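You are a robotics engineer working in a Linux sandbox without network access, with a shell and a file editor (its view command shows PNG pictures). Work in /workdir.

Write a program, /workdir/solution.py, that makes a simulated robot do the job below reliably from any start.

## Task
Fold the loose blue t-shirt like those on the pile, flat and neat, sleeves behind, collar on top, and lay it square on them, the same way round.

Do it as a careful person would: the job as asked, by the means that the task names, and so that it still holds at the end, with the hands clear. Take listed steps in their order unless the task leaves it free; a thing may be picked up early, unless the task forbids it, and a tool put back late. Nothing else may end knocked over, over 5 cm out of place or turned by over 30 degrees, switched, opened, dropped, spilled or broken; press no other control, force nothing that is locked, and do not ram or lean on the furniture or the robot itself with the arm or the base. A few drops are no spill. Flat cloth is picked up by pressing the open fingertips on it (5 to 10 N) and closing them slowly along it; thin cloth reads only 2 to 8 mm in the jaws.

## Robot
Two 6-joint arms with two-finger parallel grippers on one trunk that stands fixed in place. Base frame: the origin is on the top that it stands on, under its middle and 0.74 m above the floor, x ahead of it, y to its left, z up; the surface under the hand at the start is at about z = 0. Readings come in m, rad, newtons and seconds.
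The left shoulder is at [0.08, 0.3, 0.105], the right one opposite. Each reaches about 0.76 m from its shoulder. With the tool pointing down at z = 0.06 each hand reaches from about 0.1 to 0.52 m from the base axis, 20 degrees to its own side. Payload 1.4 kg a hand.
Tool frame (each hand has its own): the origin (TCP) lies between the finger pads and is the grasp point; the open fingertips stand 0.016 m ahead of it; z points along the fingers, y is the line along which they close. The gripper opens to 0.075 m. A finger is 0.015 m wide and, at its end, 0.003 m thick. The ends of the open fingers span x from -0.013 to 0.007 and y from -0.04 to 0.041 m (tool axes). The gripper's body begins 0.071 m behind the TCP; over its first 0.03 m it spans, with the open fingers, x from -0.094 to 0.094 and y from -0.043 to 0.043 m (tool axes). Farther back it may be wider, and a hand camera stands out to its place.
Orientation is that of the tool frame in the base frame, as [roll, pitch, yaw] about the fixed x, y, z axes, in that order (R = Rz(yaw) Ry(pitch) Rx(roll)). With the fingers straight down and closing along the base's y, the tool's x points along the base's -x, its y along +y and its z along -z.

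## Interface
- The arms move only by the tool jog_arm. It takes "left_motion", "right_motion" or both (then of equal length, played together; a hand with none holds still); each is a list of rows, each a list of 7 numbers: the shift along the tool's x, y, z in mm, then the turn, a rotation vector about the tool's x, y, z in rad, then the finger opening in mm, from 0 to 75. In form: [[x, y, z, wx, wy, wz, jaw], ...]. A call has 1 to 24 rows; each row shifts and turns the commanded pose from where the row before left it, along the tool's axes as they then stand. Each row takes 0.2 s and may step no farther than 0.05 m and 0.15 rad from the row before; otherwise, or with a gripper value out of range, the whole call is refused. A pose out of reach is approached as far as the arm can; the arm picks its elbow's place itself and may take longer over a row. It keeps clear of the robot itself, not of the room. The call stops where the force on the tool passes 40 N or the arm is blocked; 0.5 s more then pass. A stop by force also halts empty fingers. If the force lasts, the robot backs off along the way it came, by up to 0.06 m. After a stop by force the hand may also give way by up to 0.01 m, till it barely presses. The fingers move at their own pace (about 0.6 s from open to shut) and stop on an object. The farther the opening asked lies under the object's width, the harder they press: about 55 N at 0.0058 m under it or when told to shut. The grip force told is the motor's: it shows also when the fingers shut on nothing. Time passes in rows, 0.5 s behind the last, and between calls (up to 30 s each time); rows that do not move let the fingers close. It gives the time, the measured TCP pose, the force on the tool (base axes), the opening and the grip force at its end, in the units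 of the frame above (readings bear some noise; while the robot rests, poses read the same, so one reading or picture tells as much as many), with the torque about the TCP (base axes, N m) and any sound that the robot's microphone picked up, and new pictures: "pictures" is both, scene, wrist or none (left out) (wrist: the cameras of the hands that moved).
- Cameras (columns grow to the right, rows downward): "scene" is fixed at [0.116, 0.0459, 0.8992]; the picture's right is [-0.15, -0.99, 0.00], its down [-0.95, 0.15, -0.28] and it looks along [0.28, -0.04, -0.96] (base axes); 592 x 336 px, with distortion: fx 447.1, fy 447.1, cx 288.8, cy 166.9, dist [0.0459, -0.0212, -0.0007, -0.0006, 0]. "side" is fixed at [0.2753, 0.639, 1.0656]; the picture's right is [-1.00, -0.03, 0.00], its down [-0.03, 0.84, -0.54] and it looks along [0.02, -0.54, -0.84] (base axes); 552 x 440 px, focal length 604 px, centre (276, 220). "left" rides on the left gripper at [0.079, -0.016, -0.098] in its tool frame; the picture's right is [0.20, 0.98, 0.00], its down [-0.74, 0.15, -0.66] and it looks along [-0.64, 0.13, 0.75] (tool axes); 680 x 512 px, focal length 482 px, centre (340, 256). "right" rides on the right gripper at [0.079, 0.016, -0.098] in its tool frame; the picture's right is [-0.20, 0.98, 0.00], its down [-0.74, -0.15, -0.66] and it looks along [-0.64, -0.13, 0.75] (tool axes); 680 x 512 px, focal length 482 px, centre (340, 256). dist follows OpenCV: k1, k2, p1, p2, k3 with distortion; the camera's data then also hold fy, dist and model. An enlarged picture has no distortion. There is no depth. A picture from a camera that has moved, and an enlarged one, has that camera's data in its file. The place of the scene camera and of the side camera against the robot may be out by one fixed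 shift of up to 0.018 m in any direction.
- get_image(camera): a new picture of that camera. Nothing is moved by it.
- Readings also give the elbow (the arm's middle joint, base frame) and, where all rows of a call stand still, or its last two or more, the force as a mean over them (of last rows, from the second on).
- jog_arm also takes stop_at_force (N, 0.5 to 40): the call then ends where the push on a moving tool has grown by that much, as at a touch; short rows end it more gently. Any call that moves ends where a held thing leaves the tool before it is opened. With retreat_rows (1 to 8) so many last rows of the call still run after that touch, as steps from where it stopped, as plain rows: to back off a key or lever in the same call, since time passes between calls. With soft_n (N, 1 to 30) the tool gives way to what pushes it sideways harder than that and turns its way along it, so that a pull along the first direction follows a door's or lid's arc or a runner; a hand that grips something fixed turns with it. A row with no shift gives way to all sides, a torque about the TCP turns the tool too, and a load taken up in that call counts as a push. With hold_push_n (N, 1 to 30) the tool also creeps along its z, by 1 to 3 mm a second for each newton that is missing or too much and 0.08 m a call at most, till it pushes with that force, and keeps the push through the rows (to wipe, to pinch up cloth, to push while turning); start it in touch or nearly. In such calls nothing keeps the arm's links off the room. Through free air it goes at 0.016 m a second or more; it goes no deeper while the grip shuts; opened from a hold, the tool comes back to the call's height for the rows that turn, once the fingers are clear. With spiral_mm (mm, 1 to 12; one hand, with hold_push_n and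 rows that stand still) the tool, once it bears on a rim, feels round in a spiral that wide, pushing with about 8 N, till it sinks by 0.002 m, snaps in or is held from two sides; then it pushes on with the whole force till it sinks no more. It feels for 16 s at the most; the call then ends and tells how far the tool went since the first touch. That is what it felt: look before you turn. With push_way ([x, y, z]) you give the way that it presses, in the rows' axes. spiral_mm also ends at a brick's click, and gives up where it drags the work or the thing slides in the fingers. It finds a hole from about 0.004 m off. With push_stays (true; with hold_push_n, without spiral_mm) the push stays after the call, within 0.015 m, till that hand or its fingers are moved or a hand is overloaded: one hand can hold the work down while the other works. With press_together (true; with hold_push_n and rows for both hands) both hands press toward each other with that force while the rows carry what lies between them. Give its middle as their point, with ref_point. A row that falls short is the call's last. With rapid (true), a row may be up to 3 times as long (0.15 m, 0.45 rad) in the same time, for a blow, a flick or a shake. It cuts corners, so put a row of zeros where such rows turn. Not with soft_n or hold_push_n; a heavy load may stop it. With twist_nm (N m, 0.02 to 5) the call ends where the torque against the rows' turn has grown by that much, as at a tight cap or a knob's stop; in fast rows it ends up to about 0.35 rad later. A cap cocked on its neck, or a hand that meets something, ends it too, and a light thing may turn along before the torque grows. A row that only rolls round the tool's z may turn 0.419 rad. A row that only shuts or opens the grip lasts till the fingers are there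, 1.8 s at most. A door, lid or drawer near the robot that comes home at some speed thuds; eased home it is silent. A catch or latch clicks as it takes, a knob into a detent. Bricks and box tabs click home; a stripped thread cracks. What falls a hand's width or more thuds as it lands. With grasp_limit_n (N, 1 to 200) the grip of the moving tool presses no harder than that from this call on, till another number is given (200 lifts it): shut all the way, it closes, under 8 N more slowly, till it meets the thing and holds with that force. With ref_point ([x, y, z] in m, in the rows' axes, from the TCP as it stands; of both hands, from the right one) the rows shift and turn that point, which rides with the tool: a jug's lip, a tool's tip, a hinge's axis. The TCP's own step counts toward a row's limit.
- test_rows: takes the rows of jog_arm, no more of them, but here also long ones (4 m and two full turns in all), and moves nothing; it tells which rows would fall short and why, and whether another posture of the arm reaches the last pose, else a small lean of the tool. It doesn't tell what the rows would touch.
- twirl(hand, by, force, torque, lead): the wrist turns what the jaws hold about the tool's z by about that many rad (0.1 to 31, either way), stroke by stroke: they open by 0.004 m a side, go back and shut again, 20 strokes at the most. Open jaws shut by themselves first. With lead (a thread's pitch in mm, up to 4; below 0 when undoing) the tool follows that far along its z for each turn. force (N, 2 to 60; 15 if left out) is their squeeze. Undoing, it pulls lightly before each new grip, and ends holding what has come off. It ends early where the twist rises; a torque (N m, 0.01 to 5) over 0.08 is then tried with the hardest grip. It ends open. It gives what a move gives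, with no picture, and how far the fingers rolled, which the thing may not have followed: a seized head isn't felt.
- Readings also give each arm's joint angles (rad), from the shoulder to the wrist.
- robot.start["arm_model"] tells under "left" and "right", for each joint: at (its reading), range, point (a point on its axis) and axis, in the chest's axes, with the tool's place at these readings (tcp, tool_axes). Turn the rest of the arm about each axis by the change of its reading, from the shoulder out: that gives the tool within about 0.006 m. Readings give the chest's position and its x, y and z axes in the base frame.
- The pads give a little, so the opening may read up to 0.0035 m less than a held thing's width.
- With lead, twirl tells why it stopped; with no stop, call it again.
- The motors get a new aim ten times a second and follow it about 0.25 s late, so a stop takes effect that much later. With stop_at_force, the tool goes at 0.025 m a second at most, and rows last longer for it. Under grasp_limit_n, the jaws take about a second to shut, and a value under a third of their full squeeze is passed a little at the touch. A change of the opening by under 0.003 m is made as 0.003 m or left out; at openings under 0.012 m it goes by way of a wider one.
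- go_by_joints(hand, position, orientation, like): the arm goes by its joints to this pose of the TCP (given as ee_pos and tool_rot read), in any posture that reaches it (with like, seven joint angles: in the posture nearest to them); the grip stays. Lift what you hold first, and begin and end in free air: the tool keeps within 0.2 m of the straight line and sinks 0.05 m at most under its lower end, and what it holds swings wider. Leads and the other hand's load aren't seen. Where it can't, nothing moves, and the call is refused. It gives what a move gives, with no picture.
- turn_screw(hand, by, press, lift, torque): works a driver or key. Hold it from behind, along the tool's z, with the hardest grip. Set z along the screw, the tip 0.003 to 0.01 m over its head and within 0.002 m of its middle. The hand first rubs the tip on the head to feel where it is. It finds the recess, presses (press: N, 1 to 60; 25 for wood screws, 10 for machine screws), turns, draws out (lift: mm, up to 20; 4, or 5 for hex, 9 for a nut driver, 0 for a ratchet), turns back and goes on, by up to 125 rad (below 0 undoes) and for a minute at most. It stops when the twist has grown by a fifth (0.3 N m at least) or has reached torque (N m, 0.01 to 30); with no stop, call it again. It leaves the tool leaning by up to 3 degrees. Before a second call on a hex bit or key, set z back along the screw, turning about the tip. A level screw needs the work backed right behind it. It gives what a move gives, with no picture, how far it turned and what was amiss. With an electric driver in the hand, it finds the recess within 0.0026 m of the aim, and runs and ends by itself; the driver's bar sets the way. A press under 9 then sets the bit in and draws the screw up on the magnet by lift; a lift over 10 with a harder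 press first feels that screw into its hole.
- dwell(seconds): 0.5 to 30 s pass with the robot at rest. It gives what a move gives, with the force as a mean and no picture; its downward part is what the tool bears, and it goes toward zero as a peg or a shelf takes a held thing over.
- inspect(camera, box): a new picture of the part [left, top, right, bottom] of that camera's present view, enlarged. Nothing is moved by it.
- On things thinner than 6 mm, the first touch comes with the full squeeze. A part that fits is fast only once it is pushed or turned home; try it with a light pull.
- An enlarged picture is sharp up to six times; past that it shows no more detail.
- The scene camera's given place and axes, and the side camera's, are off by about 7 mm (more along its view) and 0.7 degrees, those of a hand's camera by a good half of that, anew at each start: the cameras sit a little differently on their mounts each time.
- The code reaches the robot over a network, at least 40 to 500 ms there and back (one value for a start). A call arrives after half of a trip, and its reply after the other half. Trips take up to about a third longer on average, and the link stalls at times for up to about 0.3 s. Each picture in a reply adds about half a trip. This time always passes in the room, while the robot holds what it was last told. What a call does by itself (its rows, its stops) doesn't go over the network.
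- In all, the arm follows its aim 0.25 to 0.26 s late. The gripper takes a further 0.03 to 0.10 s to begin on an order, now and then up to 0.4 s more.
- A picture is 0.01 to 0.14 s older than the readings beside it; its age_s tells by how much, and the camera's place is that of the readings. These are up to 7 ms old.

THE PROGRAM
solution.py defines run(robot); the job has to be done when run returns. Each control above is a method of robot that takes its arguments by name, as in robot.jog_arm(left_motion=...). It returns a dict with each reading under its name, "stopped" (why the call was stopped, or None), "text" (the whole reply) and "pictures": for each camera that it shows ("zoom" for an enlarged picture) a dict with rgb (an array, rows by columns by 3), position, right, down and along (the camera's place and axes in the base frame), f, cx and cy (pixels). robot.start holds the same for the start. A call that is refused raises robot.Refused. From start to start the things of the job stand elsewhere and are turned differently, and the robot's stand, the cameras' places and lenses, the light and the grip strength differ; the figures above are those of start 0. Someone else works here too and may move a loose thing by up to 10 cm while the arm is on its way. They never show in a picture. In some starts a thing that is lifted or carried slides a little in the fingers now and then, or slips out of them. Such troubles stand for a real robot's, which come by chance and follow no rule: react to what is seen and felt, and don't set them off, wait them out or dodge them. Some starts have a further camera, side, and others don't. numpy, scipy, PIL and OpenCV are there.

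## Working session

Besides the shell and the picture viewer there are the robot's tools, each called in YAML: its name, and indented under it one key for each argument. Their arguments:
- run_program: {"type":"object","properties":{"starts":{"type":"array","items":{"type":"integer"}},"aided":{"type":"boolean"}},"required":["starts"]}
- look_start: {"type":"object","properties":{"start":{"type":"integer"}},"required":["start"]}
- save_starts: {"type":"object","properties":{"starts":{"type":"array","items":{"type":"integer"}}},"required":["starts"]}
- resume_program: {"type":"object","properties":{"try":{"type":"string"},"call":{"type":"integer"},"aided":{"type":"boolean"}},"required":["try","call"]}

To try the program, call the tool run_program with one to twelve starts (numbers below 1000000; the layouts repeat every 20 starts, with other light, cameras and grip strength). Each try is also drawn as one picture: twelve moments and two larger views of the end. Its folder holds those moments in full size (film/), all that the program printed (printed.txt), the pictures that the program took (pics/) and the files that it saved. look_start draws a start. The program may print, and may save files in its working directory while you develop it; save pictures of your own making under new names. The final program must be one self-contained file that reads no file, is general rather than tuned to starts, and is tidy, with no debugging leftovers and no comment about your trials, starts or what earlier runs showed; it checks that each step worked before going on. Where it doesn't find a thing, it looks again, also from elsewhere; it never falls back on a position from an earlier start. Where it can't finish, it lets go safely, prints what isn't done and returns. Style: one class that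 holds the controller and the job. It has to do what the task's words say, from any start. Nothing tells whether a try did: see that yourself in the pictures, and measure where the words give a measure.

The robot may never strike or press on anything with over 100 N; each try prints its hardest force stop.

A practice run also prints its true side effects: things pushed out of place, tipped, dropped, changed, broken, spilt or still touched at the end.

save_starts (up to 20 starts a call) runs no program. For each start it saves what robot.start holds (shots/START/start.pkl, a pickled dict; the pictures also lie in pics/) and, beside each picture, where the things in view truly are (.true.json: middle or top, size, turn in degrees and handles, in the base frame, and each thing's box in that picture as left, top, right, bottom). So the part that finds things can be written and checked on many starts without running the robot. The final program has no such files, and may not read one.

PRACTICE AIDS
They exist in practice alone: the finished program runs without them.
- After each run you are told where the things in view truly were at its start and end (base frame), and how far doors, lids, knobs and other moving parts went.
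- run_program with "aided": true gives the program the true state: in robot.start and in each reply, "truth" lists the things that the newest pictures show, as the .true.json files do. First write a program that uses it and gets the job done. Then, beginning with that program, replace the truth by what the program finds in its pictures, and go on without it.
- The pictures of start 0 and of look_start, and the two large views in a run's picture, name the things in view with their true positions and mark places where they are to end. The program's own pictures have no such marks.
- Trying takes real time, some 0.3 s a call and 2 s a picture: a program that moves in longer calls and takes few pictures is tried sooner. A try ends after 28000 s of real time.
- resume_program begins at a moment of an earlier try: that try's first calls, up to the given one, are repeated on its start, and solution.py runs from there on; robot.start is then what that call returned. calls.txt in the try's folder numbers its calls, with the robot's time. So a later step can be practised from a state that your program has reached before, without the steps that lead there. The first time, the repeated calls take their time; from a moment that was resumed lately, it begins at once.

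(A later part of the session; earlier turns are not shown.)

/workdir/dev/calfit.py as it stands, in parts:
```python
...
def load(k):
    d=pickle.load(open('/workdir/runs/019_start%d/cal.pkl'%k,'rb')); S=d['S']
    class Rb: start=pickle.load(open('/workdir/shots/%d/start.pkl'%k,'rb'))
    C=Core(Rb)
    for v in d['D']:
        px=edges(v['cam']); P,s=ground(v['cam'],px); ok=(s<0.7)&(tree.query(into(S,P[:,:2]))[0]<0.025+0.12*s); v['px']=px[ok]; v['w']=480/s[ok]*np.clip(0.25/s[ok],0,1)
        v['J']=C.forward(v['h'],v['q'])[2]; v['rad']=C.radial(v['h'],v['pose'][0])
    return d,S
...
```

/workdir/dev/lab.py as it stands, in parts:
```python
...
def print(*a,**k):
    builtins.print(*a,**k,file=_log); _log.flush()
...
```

```bash
cd /workdir; ls; ls dev; cat dev/core.py
```

```text
dev
pics
runs
shots
solution.py
start0
tmp
base.py
calfit.py
caps.npz
caps.py
cloth.py
core.py
e1.py
e10.py
e11.py
e12.py
e13.py
e14.py
e15.py
e16.py
e2.py
e3.py
e4.py
e5.py
e6.py
e7.py
e8.py
e9.py
err.sh
fake.py
fk.sh
lab.py
mk.sh
mont.py
mot.py
piles.npy
plan.py
tops.py
wr.py
import numpy as np
import cv2
from scipy.optimize import least_squares, lsq_linear
from scipy.spatial import cKDTree
from scipy.spatial.transform import Rotation

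HANDS = ('left', 'right')
SIDE = {'left': 1, 'right': -1}
UP = np.array([0.0, 0.0, 1.0])
DOWN = np.diag([-1.0, 1.0, -1.0])
JOINTS = [0, 1, 3, 4, 5, 6]
STIFFNESS = np.array([80.0, 80.0, 80.0, 10.0, 10.0, 10.0])
LAG_RISING = np.array([0.007, 0.013, 0.015, 0.018, 0.018, 0.020])
LAG_FALLING = np.array([0.007, 0.013, 0.023, 0.018, 0.018, 0.020])
TIP = 0.016
HALF_OUTLINE = np.array([(0, 0), (0, 0.1665), (0.263, 0.1675), (0.2505, 0.206), (0.336, 0.260), (0.349, 0.253),
                         (0.393, 0.178), (0.436, 0.074), (0.451, 0.054), (0.441, 0.038), (0.435, 0)])
OUTLINE = np.r_[HALF_OUTLINE, HALF_OUTLINE[-2:0:-1] * [1, -1]]


def turn(vector):
    return cv2.Rodrigues(np.asarray(vector, float))[0]


def turn_vector(matrix):
    return Rotation.from_matrix(matrix).as_rotvec()


def tool(yaw, lean=0.0, toward=0.0):
    return turn(lean * np.array([np.sin(toward), -np.cos(toward), 0.0])) @ turn(yaw * UP) @ DOWN


def place(frame, u, v, z=0.0):
    x, y, yaw = frame
    return np.array([x, y, 0.0]) + turn(yaw * UP) @ np.array([u, v, z])


def flat_turn(angle):
    return np.array([[np.cos(angle), -np.sin(angle)], [np.sin(angle), np.cos(angle)]])


def into(frame, points):
    return (points - frame[:2]) @ flat_turn(frame[2])


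def along(polygon, spacing):
    ends = zip(polygon, np.roll(polygon, -1, 0))
    return np.concatenate([np.linspace(a, b, int(np.linalg.norm(b - a) / spacing) + 1, endpoint=False) for a, b in ends])


def project(camera, points):
    offset = np.asarray(points, float) - camera['position']
    depth = np.maximum(offset @ camera['along'], 1e-6)
    x, y = offset @ camera['right'] / depth, offset @ camera['down'] / depth
    if 'dist' in camera:
        k1, k2, p1, p2, k3 = camera['dist']
        r2 = np.minimum(x * x + y * y, 1.5)
        gain = 1 + r2 * (k1 + r2 * (k2 + r2 * k3))
        x, y = x * gain + 2 * p1 * x * y + p2 * (r2 + 2 * x * x), y * gain + p1 * (r2 + 2 * y * y) + 2 * p2 * x * y
    return np.stack([camera['cx'] + camera['f'] * x, camera['cy'] + camera.get('fy', camera['f']) * y], -1)


def top_view(camera, low, high, z, cell):
    """The picture laid on the plane at height z: rows along x, columns along y, black where unseen."""
    x, y = np.meshgrid(np.arange(low[0], high[0], cell), np.arange(low[1], high[1], cell), indexing='ij')
    pixel = np.clip(project(camera, np.stack([x, y, np.full_like(x, z)], -1)) - 0.5, -9, 1e4).astype(np.float32)
    return cv2.remap(camera['rgb'], pixel[..., 0], pixel[..., 1], cv2.INTER_LINEAR)


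def blueness(rgb):
    rgb = cv2.GaussianBlur(rgb.astype(np.float32), (0, 0), 0.8)
    return (rgb[..., 2] - rgb[..., 0]) / (rgb.sum(-1) + 30)


class Core:
    def __init__(self, robot):
        self.robot = robot
        self.last = robot.start
        self.model = {}
        self.aim, self.want, self.q, self.lag, self.jaw = {}, {}, {}, {}, {}
        chest = np.array(robot.start['chest position'])
        for hand in HANDS:
            m = robot.start['arm_model'][hand]
            axes = np.array(m['axis'])[JOINTS]
            self.model[hand] = dict(
                at=np.array(m['at'])[JOINTS], range=np.array(m['range'])[JOINTS],
                point=np.array(m['point'])[JOINTS] + chest,
                axis=axes / np.linalg.norm(axes, axis=1)[:, None],
                tcp=np.array(m['tcp']) + chest,
                tool=Rotation.from_matrix(np.array(m['tool_axes']).T).as_matrix())
            self.jaw[hand] = min(75.0, 1000 * self.last[hand + '_gripper_width'])
            self.adopt(hand)

    def forward(self, hand, q):
        m = self.model[hand]
        R, t = np.eye(3), np.zeros(3)
        points, axes = np.empty((6, 3)), np.empty((6, 3))
        for i in range(6):
            points[i], axes[i] = R @ m['point'][i] + t, R @ m['axis'][i]
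            step = turn(axes[i] * (q[i] - m['at'][i]))
            R, t = step @ R, step @ (t - points[i]) + points[i]
        p = R @ m['tcp'] + t
        return p, R @ m['tool'], np.r_[np.cross(axes, p - points).T, axes.T]

    def inverse(self, hand, p, R, seed=None, margin=0.05):
        m = self.model[hand]
        q = seed
        if seed is None:
            q = m['at'].copy()
            radial = self.radial(hand, p)
            yaw = np.arctan2(-R[0, 1], R[1, 1])
            q[0] = radial * m['axis'][0, 2]
            q[5] = np.clip(((yaw - radial + np.pi) % (2 * np.pi) - np.pi) * m['axis'][5, 2], -2, 2)
        weight = np.array([1, 1, 1, 0.05, 0.05, 0.05])
        low, high = m['range'][:, 0] + margin, m['range'][:, 1] - margin
        low[2] = 0.45
        q = np.clip(q, low, high)
        for _ in range(30):
            at, rot, J = self.forward(hand, q)
            error = np.r_[p - at, cv2.Rodrigues(R @ rot.T)[0].ravel()] * weight
            J = J * weight[:, None]
            change = lsq_linear(np.r_[J, 1e-3 * np.eye(6)], np.r_[error, np.zeros(6)], method='bvls',
                                bounds=(np.maximum(low - q, -0.4), np.minimum(high - q, 0.4))).x
            q = q + change
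            if np.abs(change).max() < 2e-3:
                break
        return q

    def radial(self, hand, p):
        base = self.model[hand]['point'][0]
        return np.arctan2(p[1] - base[1], p[0] - base[0])

    def measured(self, hand):
        return (np.array(self.last[hand + '_ee_pos']),
                Rotation.from_euler('xyz', self.last[hand + '_tool_rot']).as_matrix())

    def adopt(self, hand):
        self.aim[hand] = self.want[hand] = self.measured(hand)
        self.q[hand] = np.array(self.last[hand + '_joint angles'])[JOINTS]
        self.lag[hand] = np.zeros(6)

    def anchor(self, hand):
        p, R, _ = self.forward(hand, self.q[hand] + self.lag[hand])
        self.last = self.robot.go_by_joints(hand=hand, position=p.tolist(),
                                            orientation=Rotation.from_matrix(R).as_euler('xyz').tolist())
        self.aim[hand] = (p, R)

    def motor_aim(self, hand, p, R, push):
        q = self.inverse(hand, p, R, self.q[hand])
        self.lag[hand] = np.clip(self.lag[hand] + 4 * (q - self.q[hand]), -LAG_FALLING, LAG_RISING)
        self.q[hand] = q
        at, rot, J = self.forward(hand, q)
        self.want[hand] = (at, rot)
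        limits = self.model[hand]['range']
        q = np.clip(q + self.lag[hand] - push * J[2] / STIFFNESS, limits[:, 0] + 0.01, limits[:, 1] - 0.01)
        return self.forward(hand, q)[:2]

    def play(self, paths, **options):
        """paths: hand -> list of (position, rotation, jaw, push)"""
        rows = {hand: [] for hand in paths}
        for k in range(max(map(len, paths.values()))):
            steps = {hand: path[min(k, len(path) - 1)] for hand, path in paths.items()}
            aims = {hand: self.motor_aim(hand, p, R, push) for hand, (p, R, _, push) in steps.items()}
            parts = int(max(max(np.linalg.norm(p - self.aim[hand][0]) / 0.049,
                                np.linalg.norm(turn_vector(self.aim[hand][1].T @ R)) / 0.148)
                            for hand, (p, R) in aims.items())) + 1
            for hand, (p, R) in aims.items():
                p0, R0 = self.aim[hand]
                spin = turn_vector(R0.T @ R) / parts
                self.jaw[hand] = float(steps[hand][2])
                for i in range(parts):
                    shift = (R0 @ turn(spin * i)).T @ (p - p0) * 1000 / parts
                    rows[hand].append([*map(float, shift), *map(float, spin), self.jaw[hand]])
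                self.aim[hand] = (p, R)
        for i in range(0, len(rows[hand]), 24):
            self.last = self.robot.jog_arm(**{hand + '_motion': rows[hand][i:i + 24] for hand in rows}, **options)
            if self.last['stopped'] or 'out of reach' in self.last['text']:
                for hand in paths:
                    self.adopt(hand)
                return False
        return True

    def line(self, hand, *stops, step=0.03, start=None):
        """stops: (p, R, jaw, push)"""
        p0, R0, jaw0, push0 = start or (*self.want[hand], self.jaw[hand], 0.0)
        path = []
        for p, R, jaw, push in stops:
            spin = turn_vector(R0.T @ R)
            n = int(max(np.linalg.norm(p - p0) / step, np.linalg.norm(spin) / 0.11)) + 1
            path += [(p0 + (p - p0) * t, R0 @ turn(spin * t), jaw0 + (jaw - jaw0) * t, push0 + (push - push0) * t)
                     for t in np.arange(1, n + 1) / n]
            p0, R0, jaw0, push0 = p, R, jaw, push
        return path

    def swing(self, hand, p, R, jaw):
        q0, q1 = self.q[hand], self.inverse(hand, p, R)
        p0, R0 = self.want[hand]
        p1, R1, _ = self.forward(hand, q1)
        n = int(max(np.linalg.norm(p1 - p0) / 0.036, np.linalg.norm(turn_vector(R0.T @ R1)) / 0.115)) + 1
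        path = []
        for t in np.arange(1, n + 1) / n:
            at, rot, _ = self.forward(hand, q0 + (q1 - q0) * t)
            at[2] = max(at[2], p0[2] + (p1[2] - p0[2]) * t)
            path.append((at, rot, jaw, 0.0))
        return path

    @staticmethod
    def touch_height(R, jaw):
        """TCP height at which the lowest fingertip corner meets the table."""
        return -TIP * R[2, 2] + abs(R[2, 1]) * (jaw / 2000 + 0.002) + abs(R[2, 0]) * 0.005
```

```bash
cd /workdir; cat dev/lab.py; cat dev/mk.sh; cat dev/e15.py; cat dev/e14.py
```

```text
import builtins, time, os
_log=open('log.txt','w')
def print(*a,**k):
    builtins.print(*a,**k,file=_log); _log.flush()
np.set_printoptions(precision=3,suppress=True,linewidth=200)
def Rx(a): return turn([a,0,0])
def Ry(a): return turn([0,a,0])
def Rz(a): return turn([0,0,a])
LAY={0.364:0,0.369:1,0.317:2,0.305:3,0.329:4,0.44:5,0.337:6,0.378:7,0.414:8,0.356:9,0.496:10,0.413:11,0.361:12,0.428:13,0.372:14,0.386:15,0.366:16,0.463:17,0.309:18,0.37:19}
PARK={'left':(np.array([0.22,0.47,0.13]),tool(0.8,0.1,0.8)),'right':(np.array([0.3,-0.3,0.12]),tool(0,0.1,0))}
class Lab(Core):
    def __init__(s,robot):
        super().__init__(robot); s.t0=time.time(); s.n=0; s.scene=robot.start['pictures'].get('scene')
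        s.truth=robot.start.get('truth')
    def do(s,tag,paths,**kw):
        ok=s.play(paths,**kw); r=s.last
        o='%s rt%.0f t%.1f %s'%(tag,time.time()-s.t0,r['time'],r['stopped'] or '')
        for h in paths:
            p,R=s.measured(h); c,C=paths[h][-1][:2]
            o+='\n    %s p%s err%s rot%s F%s w%.1f g%.0f'%(h[0],np.round(p*1000,1),np.round((p-c)*1000,1),np.round(np.degrees(turn_vector(R@C.T)),1),r[h+'_contact_force'],r[h+'_gripper_width']*1000,r[h+'_finger_force'])
        ex=[l for l in r['text'].split('\n') if not l.startswith(('left_','right_','chest','time:','left joints','right joints','stopped','pictures','stops so'))]
        print(o,*(['\n    >>',ex] if ex else []))
        for c,p in r.get('pictures',{}).items(): s.save(tag+'_'+c,p)
        return ok
    def save(s,name,p):
        import json
        f='%02d_%s'%(s.n,name); s.n+=1
        cv2.imwrite(f+'.png',p['rgb'][...,::-1])
        json.dump({k:(v.tolist() if isinstance(v,np.ndarray) else v) for k,v in p.items() if k!='rgb'},open(f+'.json','w'))
    def peek(s,name,cam='right'):
        p=dict(s.robot.get_image(camera=cam)['pictures'][cam]); p['rgb']=p['rgb'][::-1,::-1]; s.save(name,p)
    def zoom(s,name,P=(0.33,0,0),half=0.34,cam='scene'):
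        if cam=='scene':
            if s.scene is None: s.scene=s.robot.get_image(camera='scene')['pictures']['scene']
            c=s.scene
        else: c=s.robot.start['pictures'][cam]
        uv=project(c,np.array([P]))[0]; w=c['f']*half/np.linalg.norm(np.array(P)-c['position'])
        H,W=c['rgb'].shape[:2]
        box=[int(max(0,uv[0]-w)),int(max(0,uv[1]-w*.8)),int(min(W,uv[0]+w)),int(min(H,uv[1]+w*.8))]
        r=s.robot.inspect(camera=cam,box=box); s.save(name,r['pictures']['zoom']); s.pic=r['pictures']['zoom']
        if r.get('truth'): s.truth=r['truth']
        print(name,s.shirt())
    def shirt(s):
        t=s.truth; t=t['things'] if isinstance(t,dict) else t
        return [x for x in t if x['name']=='blue t-shirt'][0]
    def true_frame(s):
        t=s.shirt(); oc=np.array(t['own_corners']); o=(oc[0]+oc[1])/2; a=np.array(t['neck'])-o
        return np.array([o[0],o[1],np.arctan2(a[1],a[0])])
    def park(s,hands=HANDS):
        s.do('park',{h:s.swing(h,*PARK[h],44) for h in hands})
    def slide(s,A,B,g=None,push=3,spread=0.003):
        if g is None:
            g={}
            for h in HANDS:
                v=0.135*SIDE[h]; m=(place(B,0.25,v)-place(A,0.25,v))[0]
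                g[h]=(0.24+0.08*np.clip(m/0.05,-1,1),v)
        T={h:tool(A[2],0.3 if place(A,*g[h])[0]>0.45 else 0.0,A[2]) for h in g}
        z={h:s.touch_height(T[h],40)+0.004 for h in g}
        s.do('over',{h:s.swing(h,place(A,*g[h],0.08),T[h],40) for h in g})
        s.do('press',{h:s.line(h,(place(A,*g[h],z[h]+0.008),T[h],40,0),(place(A,*g[h],z[h]),T[h],40,0),(place(A,*g[h],z[h]),T[h],40,push),step=0.025) for h in g})
        z={h:s.measured(h)[0][2] for h in g}
        n=int(max(np.linalg.norm(place(B,*g[h])-place(A,*g[h])) for h in g)/0.015)+2
        P={h:[(place(A+(B-A)*t,g[h][0],g[h][1]+SIDE[h]*spread*min(1,3*t),z[h]),Rz((B-A)[2]*t)@T[h],40,push) for t in np.arange(1,n+1)/n] for h in g}
        s.do('slide',P)
        s.do('up',{h:[(*P[h][-1][:3],0)]+s.line(h,(P[h][-1][0]+0.07*UP,P[h][-1][1],40,0),step=0.025) for h in g})
    def feel(s,G,above=0.014,force=6.0):
        """G: hand -> (p,R,jaw); returns hand -> contact height less p's"""
        dz={h:above for h in G}; out={}
        s.do('near',{h:s.line(h,(p+UP*above,R,j,0),step=0.02) for h,(p,R,j) in G.items()})
        log=[]
        for k in range(14):
            P={}
            for h,(p,R,j) in G.items():
                F=s.last[h+'_contact_force'][2]; z=s.measured(h)[0][2]-p[2]; log.append('%s%.0f/%.0f/%.0f'%(h[0],dz[h]*1000,z*1000,F))
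                if h not in out and F>force and z-dz[h]>0.001: out[h]=z
                if h not in out:
                    soft=np.sum(s.forward(h,s.q[h])[2][2,:3]**2/STIFFNESS[:3])
                    dz[h]-=np.clip(2.5*soft,0.003,0.009); P[h]=[(p+UP*dz[h],R,j,0)]
            if not P: break
            s.play(P)
        print('feel',*log)
        return {h:out.get(h,0.0) for h in G}
    def pinch(s,G,push=6,still=1.0,n=7,pics=None,feel=False,above=0.014,clear=0.05):
        """G: hand -> (inner finger spot, R, jaw, sign of the outer finger along tool y)"""
        def at(h,jaw,dz=0):
            p,R,j0,sg=G[h]; e=sg*R[:,1]*[1,1,0]
            w=j0+(jaw-j0)*still
            return p*[1,1,0]+e*w/2000-TIP*R[:,2]*[1,1,0]+UP*(s.touch_height(R,jaw)+dz)
        s.do('over',{h:s.swing(h,at(h,G[h][2],clear),G[h][1],G[h][2]) for h in G})
        if feel:
            dz=s.feel({h:(at(h,G[h][2]),G[h][1],G[h][2]) for h in G},above)
            s.do('press',{h:[(at(h,G[h][2],dz[h]),G[h][1],G[h][2],push)] for h in G},**({'pictures':'wrist'} if pics else {}))
        else:
            s.do('press',{h:s.line(h,(at(h,G[h][2],0.008),G[h][1],G[h][2],0),(at(h,G[h][2]),G[h][1],G[h][2],0),(at(h,G[h][2]),G[h][1],G[h][2],push),step=0.025) for h in G},**({'pictures':'wrist'} if pics else {}))
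            dz={h:s.measured(h)[0][2]-at(h,G[h][2])[2] for h in G}
        P={h:[(at(h,j,dz[h]),G[h][1],j,push) for j in list(np.linspace(G[h][2],0,n+1)[1:])+[0,0]] for h in G}
        if not s.do('close',P,**({'pictures':'wrist'} if pics else {})):
            s.do('close2',{h:P[h][-2:] for h in P})
        return {h:P[h][-1][0] for h in P}
    fix=(np.eye(2),np.zeros(2))
    def contour(s,z=0.003,near=(0.35,0.0)):
        low=np.array([0.03,-0.42]); cell=0.0015
        b=blueness(top_view(s.pic,low,(0.75,0.36),z,cell)); m=(b>0.09).astype(np.uint8)
        m=cv2.morphologyEx(m,cv2.MORPH_OPEN,np.ones((3,3)))
        cs=[c[:,0,::-1]*cell+low for c in cv2.findContours(m,cv2.RETR_EXTERNAL,cv2.CHAIN_APPROX_NONE)[0] if len(c)>150]
        c=min(cs,key=lambda c:np.linalg.norm(c.mean(0)-near))
        return c@s.fix[0].T+s.fix[1]
    def fit(s,c,S):
        tree=cKDTree(along(OUTLINE,0.001))
        r=least_squares(lambda x:tree.query(into(x,c[::4])/x[3])[0],[*S,1.0],loss='cauchy',f_scale=0.003,x_scale=[1,1,3,3],diff_step=None)
        return r.x,np.mean(r.fun<0.004)
    def calib(s):
        T=s.true_frame(); x,q=s.fit(s.contour(),T); A=flat_turn(T[2]-x[2])/x[3]; s.fix=(A,T[:2]-A@x[:2]); print('calib',x,T,q)
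    def widths(s,S,us=(0.02,0.12,0.22,0.32,0.40)):
        c=into(S,s.contour(0.006)); o=[]
        for u in us:
            v=c[abs(c[:,0]-u)<0.004,1]; o.append((int(v.max()*1000),int(v.min()*1000)) if len(v) else None)
        print('W',o,'u %.0f %.0f'%(c[:,0].min()*1000,c[:,0].max()*1000)); return c
    def let_go(s,E,wipe=0.02,open_=30,lift=0.07):
        O={}
        for h,(p1,R,e) in E.items():
            O[h]=[(p1,R,j,0) for j in (14,open_,open_)]+s.line(h,(p1+wipe*e+0.006*UP,R,open_,0),(p1+(wipe+0.005)*e+lift*UP,R,open_,0),step=0.02,start=(p1,R,open_,0))
        s.do('off',O)
    def sleeve(s,h,S,sk=0.65,sh=0.045,du=0.0,bow=0.0,F=0.10,y1=0.0,pics=None,rows=16):
        side=SIDE[h]; W=lambda u,v,z=0.0:place(S,u,side*v,z); depth=0.022
        e=np.array([0.2505,0.206])+sk*np.array([0.0855,0.054]); n=np.array([-0.523,0.852])
        def T(t):
            y=S[2]+side*(0.55+(y1-0.55)*t); return tool(y,0.12*(1-t),y-side*np.pi/2)
        p0=s.pinch({h:(W(*(e-n*depth)),T(0),40,side)},push=4,pics=pics)[h]
        tip0=p0+TIP*T(0)[:,2]; tip1=W(e[0]+du,2*F-e[1]+0.01,0.016 if side>0 else 0.022); uh=W(1,0)-W(0,0); vh=W(0,1)-W(0,0)
        def arc(t):
            a=np.pi*t; k=(1-np.cos(a))/2; R=T(k)
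            return (tip0+(tip1-tip0)*k+(UP*sh-uh*bow)*np.sin(a)-TIP*R[:,2],R,0,0)
        P=[arc(t) for t in np.linspace(0,1,rows+1)]
        s.do('arc',{h:P}); s.let_go({h:(*P[-1][:2],-vh)}); s.park([h])
    def half(s,S,hands=HANDS,v=0.073,lean=0.48,height=0.11,end=0.395,tilt=0.05,depth=0.026,lean1=0.25,zend=0.03,rows=20,pics=0,wipe=0.012,push=3,open_=30,jaw=40,c=(0,0)):
        def T(h,t):
            side=SIDE[h]; y=S[2]-side*np.pi/2
            return turn(place([0,0,S[2]],0,-1)*(tilt+(lean1-tilt)*t))@tool(y,lean,y)
        p0=s.pinch({h:(place(S,depth+c[h=='right'],SIDE[h]*v),T(h,0),jaw,-SIDE[h]) for h in hands},push=push,pics=pics,feel=True,above=0.016)
        uh=place([0,0,S[2]],1,0); P={}
        for h in hands:
            tip0=p0[h]+TIP*T(h,0)[:,2]; tip1=place(S,end,SIDE[h]*v,zend); P[h]=[]
            for t in np.linspace(0,1,rows+1):
                a=np.pi*t; k=(1-np.cos(a))/2; R=T(h,k)
                P[h].append((tip0+(tip1-tip0)*k+UP*height*np.sin(a)-TIP*R[:,2],R,0,0))
        s.do('arc',P); s.let_go({h:(*P[h][-1][:2],uh) for h in hands},wipe=wipe,lift=0.06,open_=open_)
        s.park(hands)
    def collar(s,S,vs=(0.075,-0.075),lean=0.48,height=0.11,end=0.02,tilt=0.08,depth=0.024,lean1=0.1,zend=0.028,rows=20,pics=1,wipe=0.012,push=4,open_=30,jaw=40,pull=0.075,spread=0.004,yaw=0.0):
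        V=dict(zip(HANDS,vs)); uh=place([0,0,S[2]],1,0)
        def T(h,fw,k=0):
            side=SIDE[h]; y=S[2]-side*(np.pi/2-yaw*(1-2*k))
            return turn(place([0,0,S[2]],0,-1)*fw)@tool(y,lean,y)
        p0=s.pinch({h:(place(S,0.434-depth,V[h]),T(h,-tilt),jaw,SIDE[h]) for h in HANDS},push=push,pics=pics,feel=True,above=0.016)
        P={}
        for h in HANDS:
            tip=p0[h]+TIP*T(h,-tilt)[:,2]; tip0=tip+uh*pull+0.02*UP; tip1=place(S,end+pull,V[h]+SIDE[h]*spread,zend); R=T(h,0.3)
            P[h]=s.line(h,(tip0-TIP*R[:,2],R,0,0),step=0.015)
            for t in np.linspace(0,1,rows+1)[1:]:
                a=np.pi*t; k=(1-np.cos(a))/2; R=T(h,0.3+(lean1-0.3)*k+0.25*np.sin(a),k)
                P[h].append((tip0+(tip1-tip0)*k+UP*height*np.sin(a)-TIP*R[:,2],R,0,0))
        s.do('arc',P,pictures='wrist'); s.let_go({h:(*P[h][-1][:2],-uh) for h in HANDS},wipe=wipe,lift=0.06,open_=open_)
        s.park(HANDS)
    def spin(s,A,B,g=(0,0),yaw=-1.9,push=3,jaw=75,h='left'):
        T=tool(A[2]+yaw); z=s.touch_height(T,jaw)
        s.do('over',{h:s.swing(h,place(A,*g,0.08),T,jaw)})
        z+=s.feel({h:(place(A,*g,z),T,jaw)},0.022)[h]
        n=int(max(np.linalg.norm((B-A)[:2])/0.018,abs((B-A)[2])/0.1))+2
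        P=[(place(A+(B-A)*t,*g,z),Rz((B-A)[2]*t)@T,jaw,push) for t in np.linspace(0,1,n)]
        s.do('spin',{h:P}); s.do('up',{h:[(*P[-1][:3],0)]+s.line(h,(P[-1][0]+0.07*UP,P[-1][1],jaw,0))}); s.park([h])
cd /workdir; (cat dev/core.py dev/lab.py; echo "VARIANT=$2"; cat dev/$1.py) > solution.py
def run(robot):
    b=Lab(robot); k=LAY[b.shirt()['centre'][0]]
    A=dict(sk=0.75,du=0.022,bow=0.03)
    H={0:dict(),1:dict(tilt=0.0),2:dict(tilt=0.15),3:dict(wipe=0.0),4:dict(depth=0.016,jaw=34),5:dict(height=0.16),6:dict(height=0.06),7:dict(wipe=0.0,open_=45),8:dict(depth=0.032,jaw=48),9:dict(yaw=0.5),10:dict(zend=0.04),11:dict(spread=0.012)}[k]
    print(A,H)
    for h in HANDS: b.anchor(h)
    B=np.array([0.095,0.02,0.0])
    b.slide(b.true_frame(),B); b.park(); b.zoom('flat'); b.calib()
    S=b.true_frame(); print(S)
    for h in HANDS: b.sleeve(h,S,**A)
    b.zoom('sides'); c=b.widths(S)
    m=c[abs(c[:,0]-0.4)<0.01,1]
    if not len(m): m=np.array([0.095,-0.095])
    S2=S.copy(); S2[:2]=place(S,c[:,0].max()-0.451 if len(c)>5 else 0,0)[:2]
    b.collar(S2,(m.max()-0.017,m.min()+0.017),**H); b.zoom('half'); c=b.widths(S2,(0.08,0.15,0.23))
    C=np.array([*place(S2,0.16,(m.max()+m.min())/2)[:2],0])
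    b.spin(C,np.array([0.42,0.15,np.pi]),push=2 if k%2 else 4,yaw=-2.2); b.zoom('spun')
def run(robot):
    if 'arm_model' not in robot.start:
        import pickle; robot.start['arm_model']=pickle.load(open('/workdir/shots/8/start.pkl','rb'))['arm_model']
    b=Lab(robot); b.scene=None; h='left'; V=VARIANT
    for g in HANDS: b.anchor(g)
    C=np.array([0.48,0.022,0.0]); Pf=np.array([0.241,0.47,np.radians(-6)])
    gp=np.array(V['grip']); n=gp/np.linalg.norm(gp); head=np.arctan2(n[1],n[0])
    e=place([0,0,Pf[2]],*n)
    B=np.array([*(Pf[:2]-e[:2]*V['back']),Pf[2]]); print(B)
    # one-hand slide
    T=tool(0.0,0.15,0.0); g=(0.0,0.03); z=b.touch_height(T,75)
    b.do('over',{h:b.swing(h,place(C,*g,0.08),T,75)})
    z+=b.feel({h:(place(C,*g,z),T,75)},0.022)[h]
    P=[(place(C+(B-C)*t,*g,z),Rz((B-C)[2]*t)@T,75,3) for t in np.linspace(0,1,16)]
    b.do('slide',{h:P}); b.do('up',{h:[(*P[-1][:3],0)]+b.line(h,(P[-1][0]+0.07*UP,P[-1][1],75,0))}); b.park([h]); b.zoom('slid',P=(0.33,0.2,0))
    t=b.shirt(); B[:2]=t['centre'][:2] if t['lies_open']<0.5 else B[:2]; B[0]-=0.003
    b.do('obs',{'right':b.swing('right',np.array([0.33,-0.1,0.14]),tool(1.2,0.7,1.2),75)})
    yaw=B[2]+head-np.pi/2
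    R0=Rz(yaw)@Rx(-V.get('tilt',0.12))@DOWN
    p0=b.pinch({h:(place(B,*(gp-n*V.get('depth',0.04))),R0,66,1)},push=4,feel=True,above=0.022,clear=0.06)[h]
    b.peek('a')
    R1=Rz(yaw)@Rx(-V.get('tau',0.1))@Ry(0.2)@DOWN; H=V['H']
    end=place(Pf,*(gp-n*0.015)); start=p0*[1,1,0]
    pt=lambda t,z:(start+(end-start)*t+UP*z-TIP*R1[:,2],R1,0,0)
    b.do('lift',{h:b.line(h,pt(0.12,H*0.8),pt(0.3,H),step=0.02)}); b.peek('b')
    b.do('lay',{h:b.line(h,pt(0.6,H),step=0.02)}); b.peek('c')
    b.do('lay',{h:b.line(h,pt(0.85,max(0.075,H-0.02)),pt(1,0.06),step=0.02)}); b.peek('d')
    b.let_go({h:(*pt(1,0.06)[:2],e)},open_=40,wipe=0.015,lift=0.1)
    b.do('away',{h:b.line(h,(np.array([0.25,0.3,0.2]),tool(0.3,0.3,0),44,0))}); b.peek('e')
    b.park(['right']); b.do('away',{h:b.swing(h,np.array([0.3,0.1,0.14]),tool(-0.6,0.1,-0.6),44)}); b.zoom('laid',P=(0.28,0.42,0),half=0.22)
    b.zoom('side',P=(0.26,0.42,0),half=0.22,cam='side') if 'side' in robot.start['pictures'] else 0
```

View /workdir/start0/pics/000_scene.png

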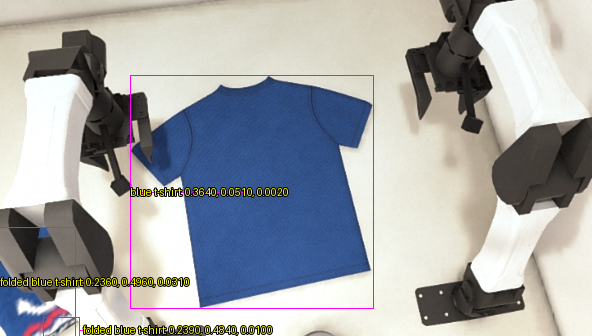

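View /workdir/start0/pics/000_side.png

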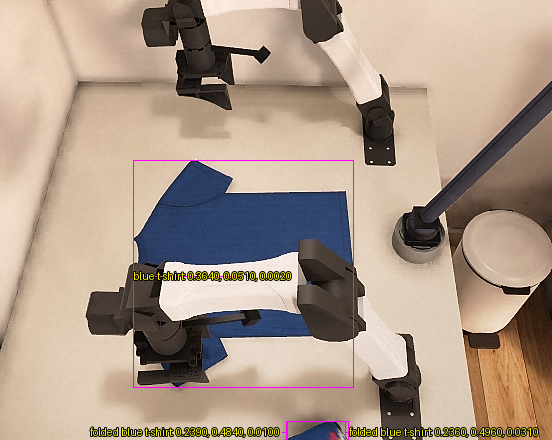

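```bash
cd /workdir; cat dev/calfit.py; cat dev/e16.py; cat dev/tops.py dev/wr.py dev/fk.sh dev/fake.py; cat shots/0/pics/000_scene.true.json; python3 -c "
import numpy as np; np.set_printoptions(precision=3,suppress=True); p=np.load('dev/piles.npy'); p[:,2]=np.degrees(p[:,2]); print(p)"
```

```text
import sys,pickle; sys.path.insert(0,'/workdir/dev')
from core import *
np.set_printoptions(precision=1,suppress=True,linewidth=200)
def edges(c):
    rgb=c['rgb']; b=blueness(rgb); m=(b>0.07).astype(np.uint8); m=cv2.morphologyEx(m,cv2.MORPH_OPEN,np.ones((5,5)))
    n,lab,st,_=cv2.connectedComponentsWithStats(m); m=(st[lab,4]>3000)&(lab>0)
    g=cv2.GaussianBlur(rgb[...,0].astype(np.float32),(0,0),0.8)
    bright=(g>0.55*np.percentile(g,90))&~m
    near=cv2.dilate(bright.astype(np.uint8),np.ones((7,7)))>0
    dark=cv2.dilate((cv2.erode((~m&~bright).astype(np.uint8),np.ones((7,7)))),np.ones((15,15)))>0
    e=m&(cv2.erode(m.astype(np.uint8),np.ones((3,3)))==0)&near&~dark
    y,x=np.nonzero(e); return np.c_[x+.5,y+.5][::6]
def ground(c,px,R=np.eye(3),t=np.zeros(3),z=0.002):
    d=(np.outer((px[:,0]-c['cx'])/c['f'],c['right'])+np.outer((px[:,1]-c['cy'])/c['f'],c['down'])+c['along'])@R.T
    o=c['position']+t; s=(z-o[2])/np.minimum(d[:,2],-1e-3); return o+d*s[:,None],s
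O=along(OUTLINE,0.0005); tree=cKDTree(O); TN=np.roll(O,-1,0)-O; TN/=np.linalg.norm(TN,axis=1)[:,None]; NR=TN[:,::-1]*[1,-1]
def resid(S,P,w):
    u=into(S,P[:,:2]); i=tree.query(u)[1]; return ((u-O[i])*NR[i]).sum(1)*w
def load(k):
    d=pickle.load(open('/workdir/runs/019_start%d/cal.pkl'%k,'rb')); S=d['S']
    class Rb: start=pickle.load(open('/workdir/shots/%d/start.pkl'%k,'rb'))
    C=Core(Rb)
    for v in d['D']:
        px=edges(v['cam']); P,s=ground(v['cam'],px); ok=(s<0.7)&(tree.query(into(S,P[:,:2]))[0]<0.025+0.12*s); v['px']=px[ok]; v['w']=480/s[ok]*np.clip(0.25/s[ok],0,1)
        v['J']=C.forward(v['h'],v['q'])[2]; v['rad']=C.radial(v['h'],v['pose'][0])
    return d,S
def each(S,v,dp,dr,mount=np.zeros(6)):
    p,R=v['pose']; c=v['cam']; Q=turn(dr); t=p+dp+Q@(c['position']+R@mount[:3]-p)-c['position']
    return resid(S,ground(c,v['px'],Q@turn(R@mount[3:]),t)[0],v['w'])
def solve(f,n):
    x=np.zeros(n)
    for fs in (10,4,1.5): r=least_squares(f,x,loss='cauchy',f_scale=fs,x_scale=0.01); x=r.x
    return r
if __name__=='__main__':
  for k in (0,1,2,4,6,7):
    d,S=load(k)
    for h in HANDS:
        V=[v for v in d['D'] if v['h']==h]; print('start',k,h)
        def m_base(x,v): return x[:3],x[3:6]
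        def m_yaw(x,v): Z=turn(v['rad']*UP); return Z@x[:3],Z@x[3:6]
        def m_joint(x,v): e=v['J']@x[:6]; return e[:3],e[3:]
        def m_jrot(x,v): e=v['J']@x[:6]; return x[6:9],e[3:]
        def m_jb(x,v): e=v['J']@x[:6]; return e[:3]+x[6:9],e[3:]
        for m,n in ((m_base,6),(m_yaw,6),(m_joint,6),(m_jrot,9),(m_jb,9)):
            r=solve(lambda x:np.concatenate([each(S,v,*m(x,v),x[n:]) for v in V]+[x[:n]*30,x[n:n+3]*400,x[n+3:]*200]),n+6)
            sc=np.r_[[1000]*3,[57.3]*3] if m in(m_base,m_yaw) else np.r_[[57.3]*6,[1000]*(n-6)]
            print('  %-8s res %.2f p90 %.1f'%(m.__name__,np.median(abs(r.fun)),np.percentile(abs(r.fun),90)),r.x[:n]*sc,'mount',r.x[n:n+3]*1000,np.degrees(r.x[n+3:]))
def run(robot):
    import pickle
    b=Lab(robot); S=b.true_frame(); D=[]
    for h in HANDS: b.anchor(h)
    b.park(); b.zoom('flat')
    for h in HANDS:
        sd=SIDE[h]
        for (u,v,z,yaw,lean,tw) in [(0.27,0.2,0.13,-0.8,0.15,-0.8),(0.33,0.2,0.13,-1.57,0.2,-1.2),(0.38,0.15,0.1,-1.57,0.48,-1.57),(0.38,0.18,0.12,-2.1,0.2,-0.8),(0.3,0.1,0.12,0,0.15,0),(0.28,0.16,0.1,0.5,0.1,0),
                                    (0.2,0.1,0.14,0,0.1,0),(0.08,0.12,0.12,-0.9,0.1,-0.9),(0.08,0.2,0.12,-1.57,0.1,-1.57),(0.2,0.25,0.14,-0.5,0.1,-0.5)]:
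            p=place(S,u,sd*v,z); p[0]=np.clip(p[0],0.21,0.5); p[1]=sd*np.clip(sd*p[1],0.0,0.28)
            b.play({h:b.swing(h,p,tool(sd*yaw,lean,sd*tw),75)},pictures='wrist')
            r=b.last
            D.append(dict(h=h,cam=r['pictures'][h],q=np.array(r[h+'_joint angles'])[JOINTS],pose=b.measured(h),F=r[h+'_contact_force'],lag=b.lag[h].copy()))
        b.park([h])
    pickle.dump(dict(D=D,S=S,scene=b.pic,model=robot.start['arm_model']),open('cal.pkl','wb'))
"""usage: tops.py out.png cols name[,name] folders...  rectified views with a grid"""
import sys,glob,re,os; sys.path.insert(0,'/workdir/dev')
from base import *
X0,X1,Y0,Y1=[float(v) for v in os.environ.get('BOX','0.06,0.64,-0.22,0.22').split(',')]; RES=float(os.environ.get('RES',0.0014))
out,cols,names=sys.argv[1],int(sys.argv[2]),sys.argv[3].split(','); ims=[]
for d in sys.argv[4:]:
    for n in names:
        f=sorted(glob.glob(d+'/[0-9][0-9]_%s.png'%n))
        if not f: im=np.zeros((len(np.arange(X1,X0,-RES)),len(np.arange(Y1,Y0,-RES)),3),np.uint8)
        else:
            c=loadcam(f[-1]); im=topview(c,X0,X1,Y0,Y1,float(os.environ.get('Z',0.005)),RES)[...,::-1].copy()
            im=(255*(im/255.)**0.7).astype(np.uint8)
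            for y in np.arange(-0.3,0.71,0.1):
                for x in np.arange(0,0.71,0.1): cv2.circle(im,(int((Y1-y)/RES),int((X1-x)/RES)),2,(0,0,255),-1)
        cv2.putText(im,re.sub('.*start','',d)+' '+n,(3,14),0,0.5,(0,0,200),2); ims.append(im)
while len(ims)%cols: ims.append(ims[0]*0)
cv2.imwrite(out,np.vstack([np.hstack(ims[i:i+cols]) for i in range(0,len(ims),cols)]))
"""usage: wr.py out cols names folders  crops around the fingertips"""
import sys,glob,re,cv2,numpy as np
out,cols,names=sys.argv[1],int(sys.argv[2]),sys.argv[3].split(','); ims=[]
for d in sys.argv[4:]:
    for n in names:
        f=sorted(glob.glob(d+'/[0-9][0-9]_%s.png'%n))
        im=cv2.imread(f[-1])[90:370,160:520] if f else np.zeros((280,360,3),np.uint8)
        im=(255*(im/255.)**0.6).astype(np.uint8); cv2.putText(im,re.sub('.*start','',d)+' '+n,(3,14),0,0.5,(0,0,200),2); ims.append(im)
while len(ims)%cols: ims.append(ims[0]*0)
cv2.imwrite(out,np.vstack([np.hstack(ims[i:i+cols]) for i in range(0,len(ims),cols)]))
python3 /workdir/dev/fake.py $1; awk '/^[a-z]/{t=$1} />>/{print "   ",t,$2,$3,$4,$5,$6,$7,$8}' /tmp/fk/log.txt | tr -d "'[]"
"""kinematic stand-in for the robot: checks rows and logs clearances"""
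import sys,pickle,json,glob,os,numpy as np
sys.path.insert(0,'/workdir/dev')
from scipy.spatial.transform import Rotation as Rot
import caps,plan
class Fake:
    class Refused(Exception): pass
    def __init__(s,n):
        s.start=pickle.load(open('/workdir/shots/%d/start.pkl'%n,'rb'))
        t=json.load(open('/workdir/shots/%d/pics/000_scene.true.json'%n)); s.start['truth']=t['things'] if isinstance(t,dict) else t
        s.K=caps.kins(s.start['arm_model']); s.t=0; s.all=[]; s.q={}; s.pose={}; s.jaw={}
        for h in s.K:
            s.q[h]=s.K[h].at.copy(); s.pose[h]=s.K[h].fk(s.q[h]); s.jaw[h]=75
    def reply(s):
        r=dict(stopped=None,text='',time=s.t,pictures={})
        for h in s.K:
            p,R=s.pose[h]; p=p.copy(); p[2]=max(p[2],0.022); r[h+'_ee_pos']=p; r[h+'_tool_rot']=Rot.from_matrix(R).as_euler('xyz'); r[h+'_joint angles']=np.insert(s.q[h],2,0)
            r[h+'_contact_force']=[0,0,8 if s.pose[h][0][2]<0.02 else 0]; r[h+'_gripper_width']=max(0.002,s.jaw[h]/1000); r[h+'_finger_force']=0
        return r
    def go_by_joints(s,hand,position,orientation):
        s.pose[hand]=(np.array(position),Rot.from_euler('xyz',orientation).as_matrix()); s.q[hand],_=s.K[hand].ik(*s.pose[hand],s.q[hand],margin=0); return s.reply()
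    def jog_arm(s,left_motion=None,right_motion=None,**k):
        M={h:m for h,m in (('left',left_motion),('right',right_motion)) if m}; n=len(next(iter(M.values()))); assert n<=24
        E=0;pair=9;body=9;tab=9;ymin=9;xmax=0
        for i in range(n):
            for h,m in M.items():
                r=np.array(m[i]); assert np.linalg.norm(r[:3])<=50 and np.linalg.norm(r[3:6])<=0.15 and 0<=r[6]<=75,r
                p,R=s.pose[h]; s.pose[h]=(p+R@r[:3]/1000,R@Rot.from_rotvec(r[3:6]).as_matrix()); s.jaw[h]=r[6]
                s.q[h],e=s.K[h].ik(*s.pose[h],s.q[h],margin=0); E=max(E,e)
                tab=min(tab,(plan.BOX@s.pose[h][1].T+s.pose[h][0])[:,2].min())
            F={h:caps.frames(s.K[h],s.q[h]) for h in s.K}
            pair=min(pair,caps.pair(F['left'],F['right'],caps.C0).min())
            for h in M:
                body=min(body,caps.body(F[h],caps.C0,caps.POLE0)); a,b=caps.segs(F[h],caps.C0); r=caps.C0[:,7]
                xmax=max(xmax,(np.maximum(a[:,0],b[:,0])+r).max()); ymin=min(ymin,(np.minimum(a[:,1],b[:,1])-r).min())
        s.t+=0.2*n+0.8; r=s.reply(); r['pictures']={h:s.start['pictures'][h] for h in M} if k.get('pictures') else {}; r['text']='n%d ik%.0f pair%.0f body%.0f tab%.0f xmax%.0f ymin%.0f'%(n,E*1000,pair*1000,body*1000,tab*1000,xmax*1000,ymin*1000); s.all.append(r['text']); return r
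    def get_image(s,camera):
        r=s.reply(); r['pictures']={camera:s.start['pictures'][camera]}; return r
    def inspect(s,camera,box):
        r=s.reply(); r['pictures']={'zoom':s.start['pictures'][camera]}; return r
    def dwell(s,seconds): s.t+=seconds; return s.reply()
if __name__=='__main__':
    os.makedirs('/tmp/fk',exist_ok=True); os.chdir('/tmp/fk')
    g={}; exec(open('/workdir/solution.py').read(),g)
    if 'Lab' in g:
        L=g['Lab']; sl=L.slide
        def slide(s,A,B,*a,**k): sl(s,A,B,*a,**k); s.true_frame=lambda:B
        L.slide=slide; L.calib=lambda s:0; L.widths=lambda s,*a:np.array([[0,0.1],[0,-0.1],[0,0]])
    f=Fake(int(sys.argv[1])); g['run'](f); open('all.txt','w').write('\n'.join(f.all))
{"time_s": 0.0, "things": [{"name": "blue t-shirt", "centre": [0.364, 0.051, 0.002], "corners": [[0.491, -0.195, 0.003], [0.467, 0.309, 0.003], [0.125, 0.207, 0.002], [0.141, -0.126, 0.002]], "top_z": 0.008, "own_corners": [[0.141, -0.126, 0.002], [0.125, 0.207, 0.002], [0.467, 0.309, 0.003], [0.491, -0.195, 0.003]], "lies_open": 1.0, "neck": [0.567, 0.061, 0.002], "box": [130, 75, 373, 308]}, {"name": "folded blue t-shirt", "centre": [0.236, 0.496, 0.031], "size": [0.189, 0.229, 0.021], "yaw": -62.0, "tilt": 0, "foot_top_z": [0.021, 0.042], "box": [-17, 227, 75, 339]}, {"name": "folded blue t-shirt", "centre": [0.239, 0.484, 0.01], "size": [0.189, 0.229, 0.021], "yaw": -64.0, "tilt": 0, "foot_top_z": [-0.002, 0.022], "box": [43, 317, 79, 339]}]}[[  0.236   0.496  28.   ]
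 [  0.235   0.492   6.   ]
 [  0.255   0.529  28.   ]
 [  0.277   0.518   5.   ]
 [  0.317   0.372 -25.   ]
 [  0.241   0.469  16.   ]
 [  0.297   0.416 -14.   ]
 [  0.24    0.534  29.   ]
 [  0.241   0.47   -6.   ]
 [  0.313   0.448   3.   ]
 [  0.27    0.468 -32.   ]
 [  0.28    0.39   15.   ]
 [  0.327   0.524  30.   ]
 [  0.224   0.483   1.   ]
 [  0.259   0.358  14.   ]
 [  0.243   0.469  19.   ]
 [  0.276   0.437 -29.   ]
 [  0.28    0.474  -2.   ]
 [  0.237   0.521  13.   ]
 [  0.256   0.432  -1.   ]]
```

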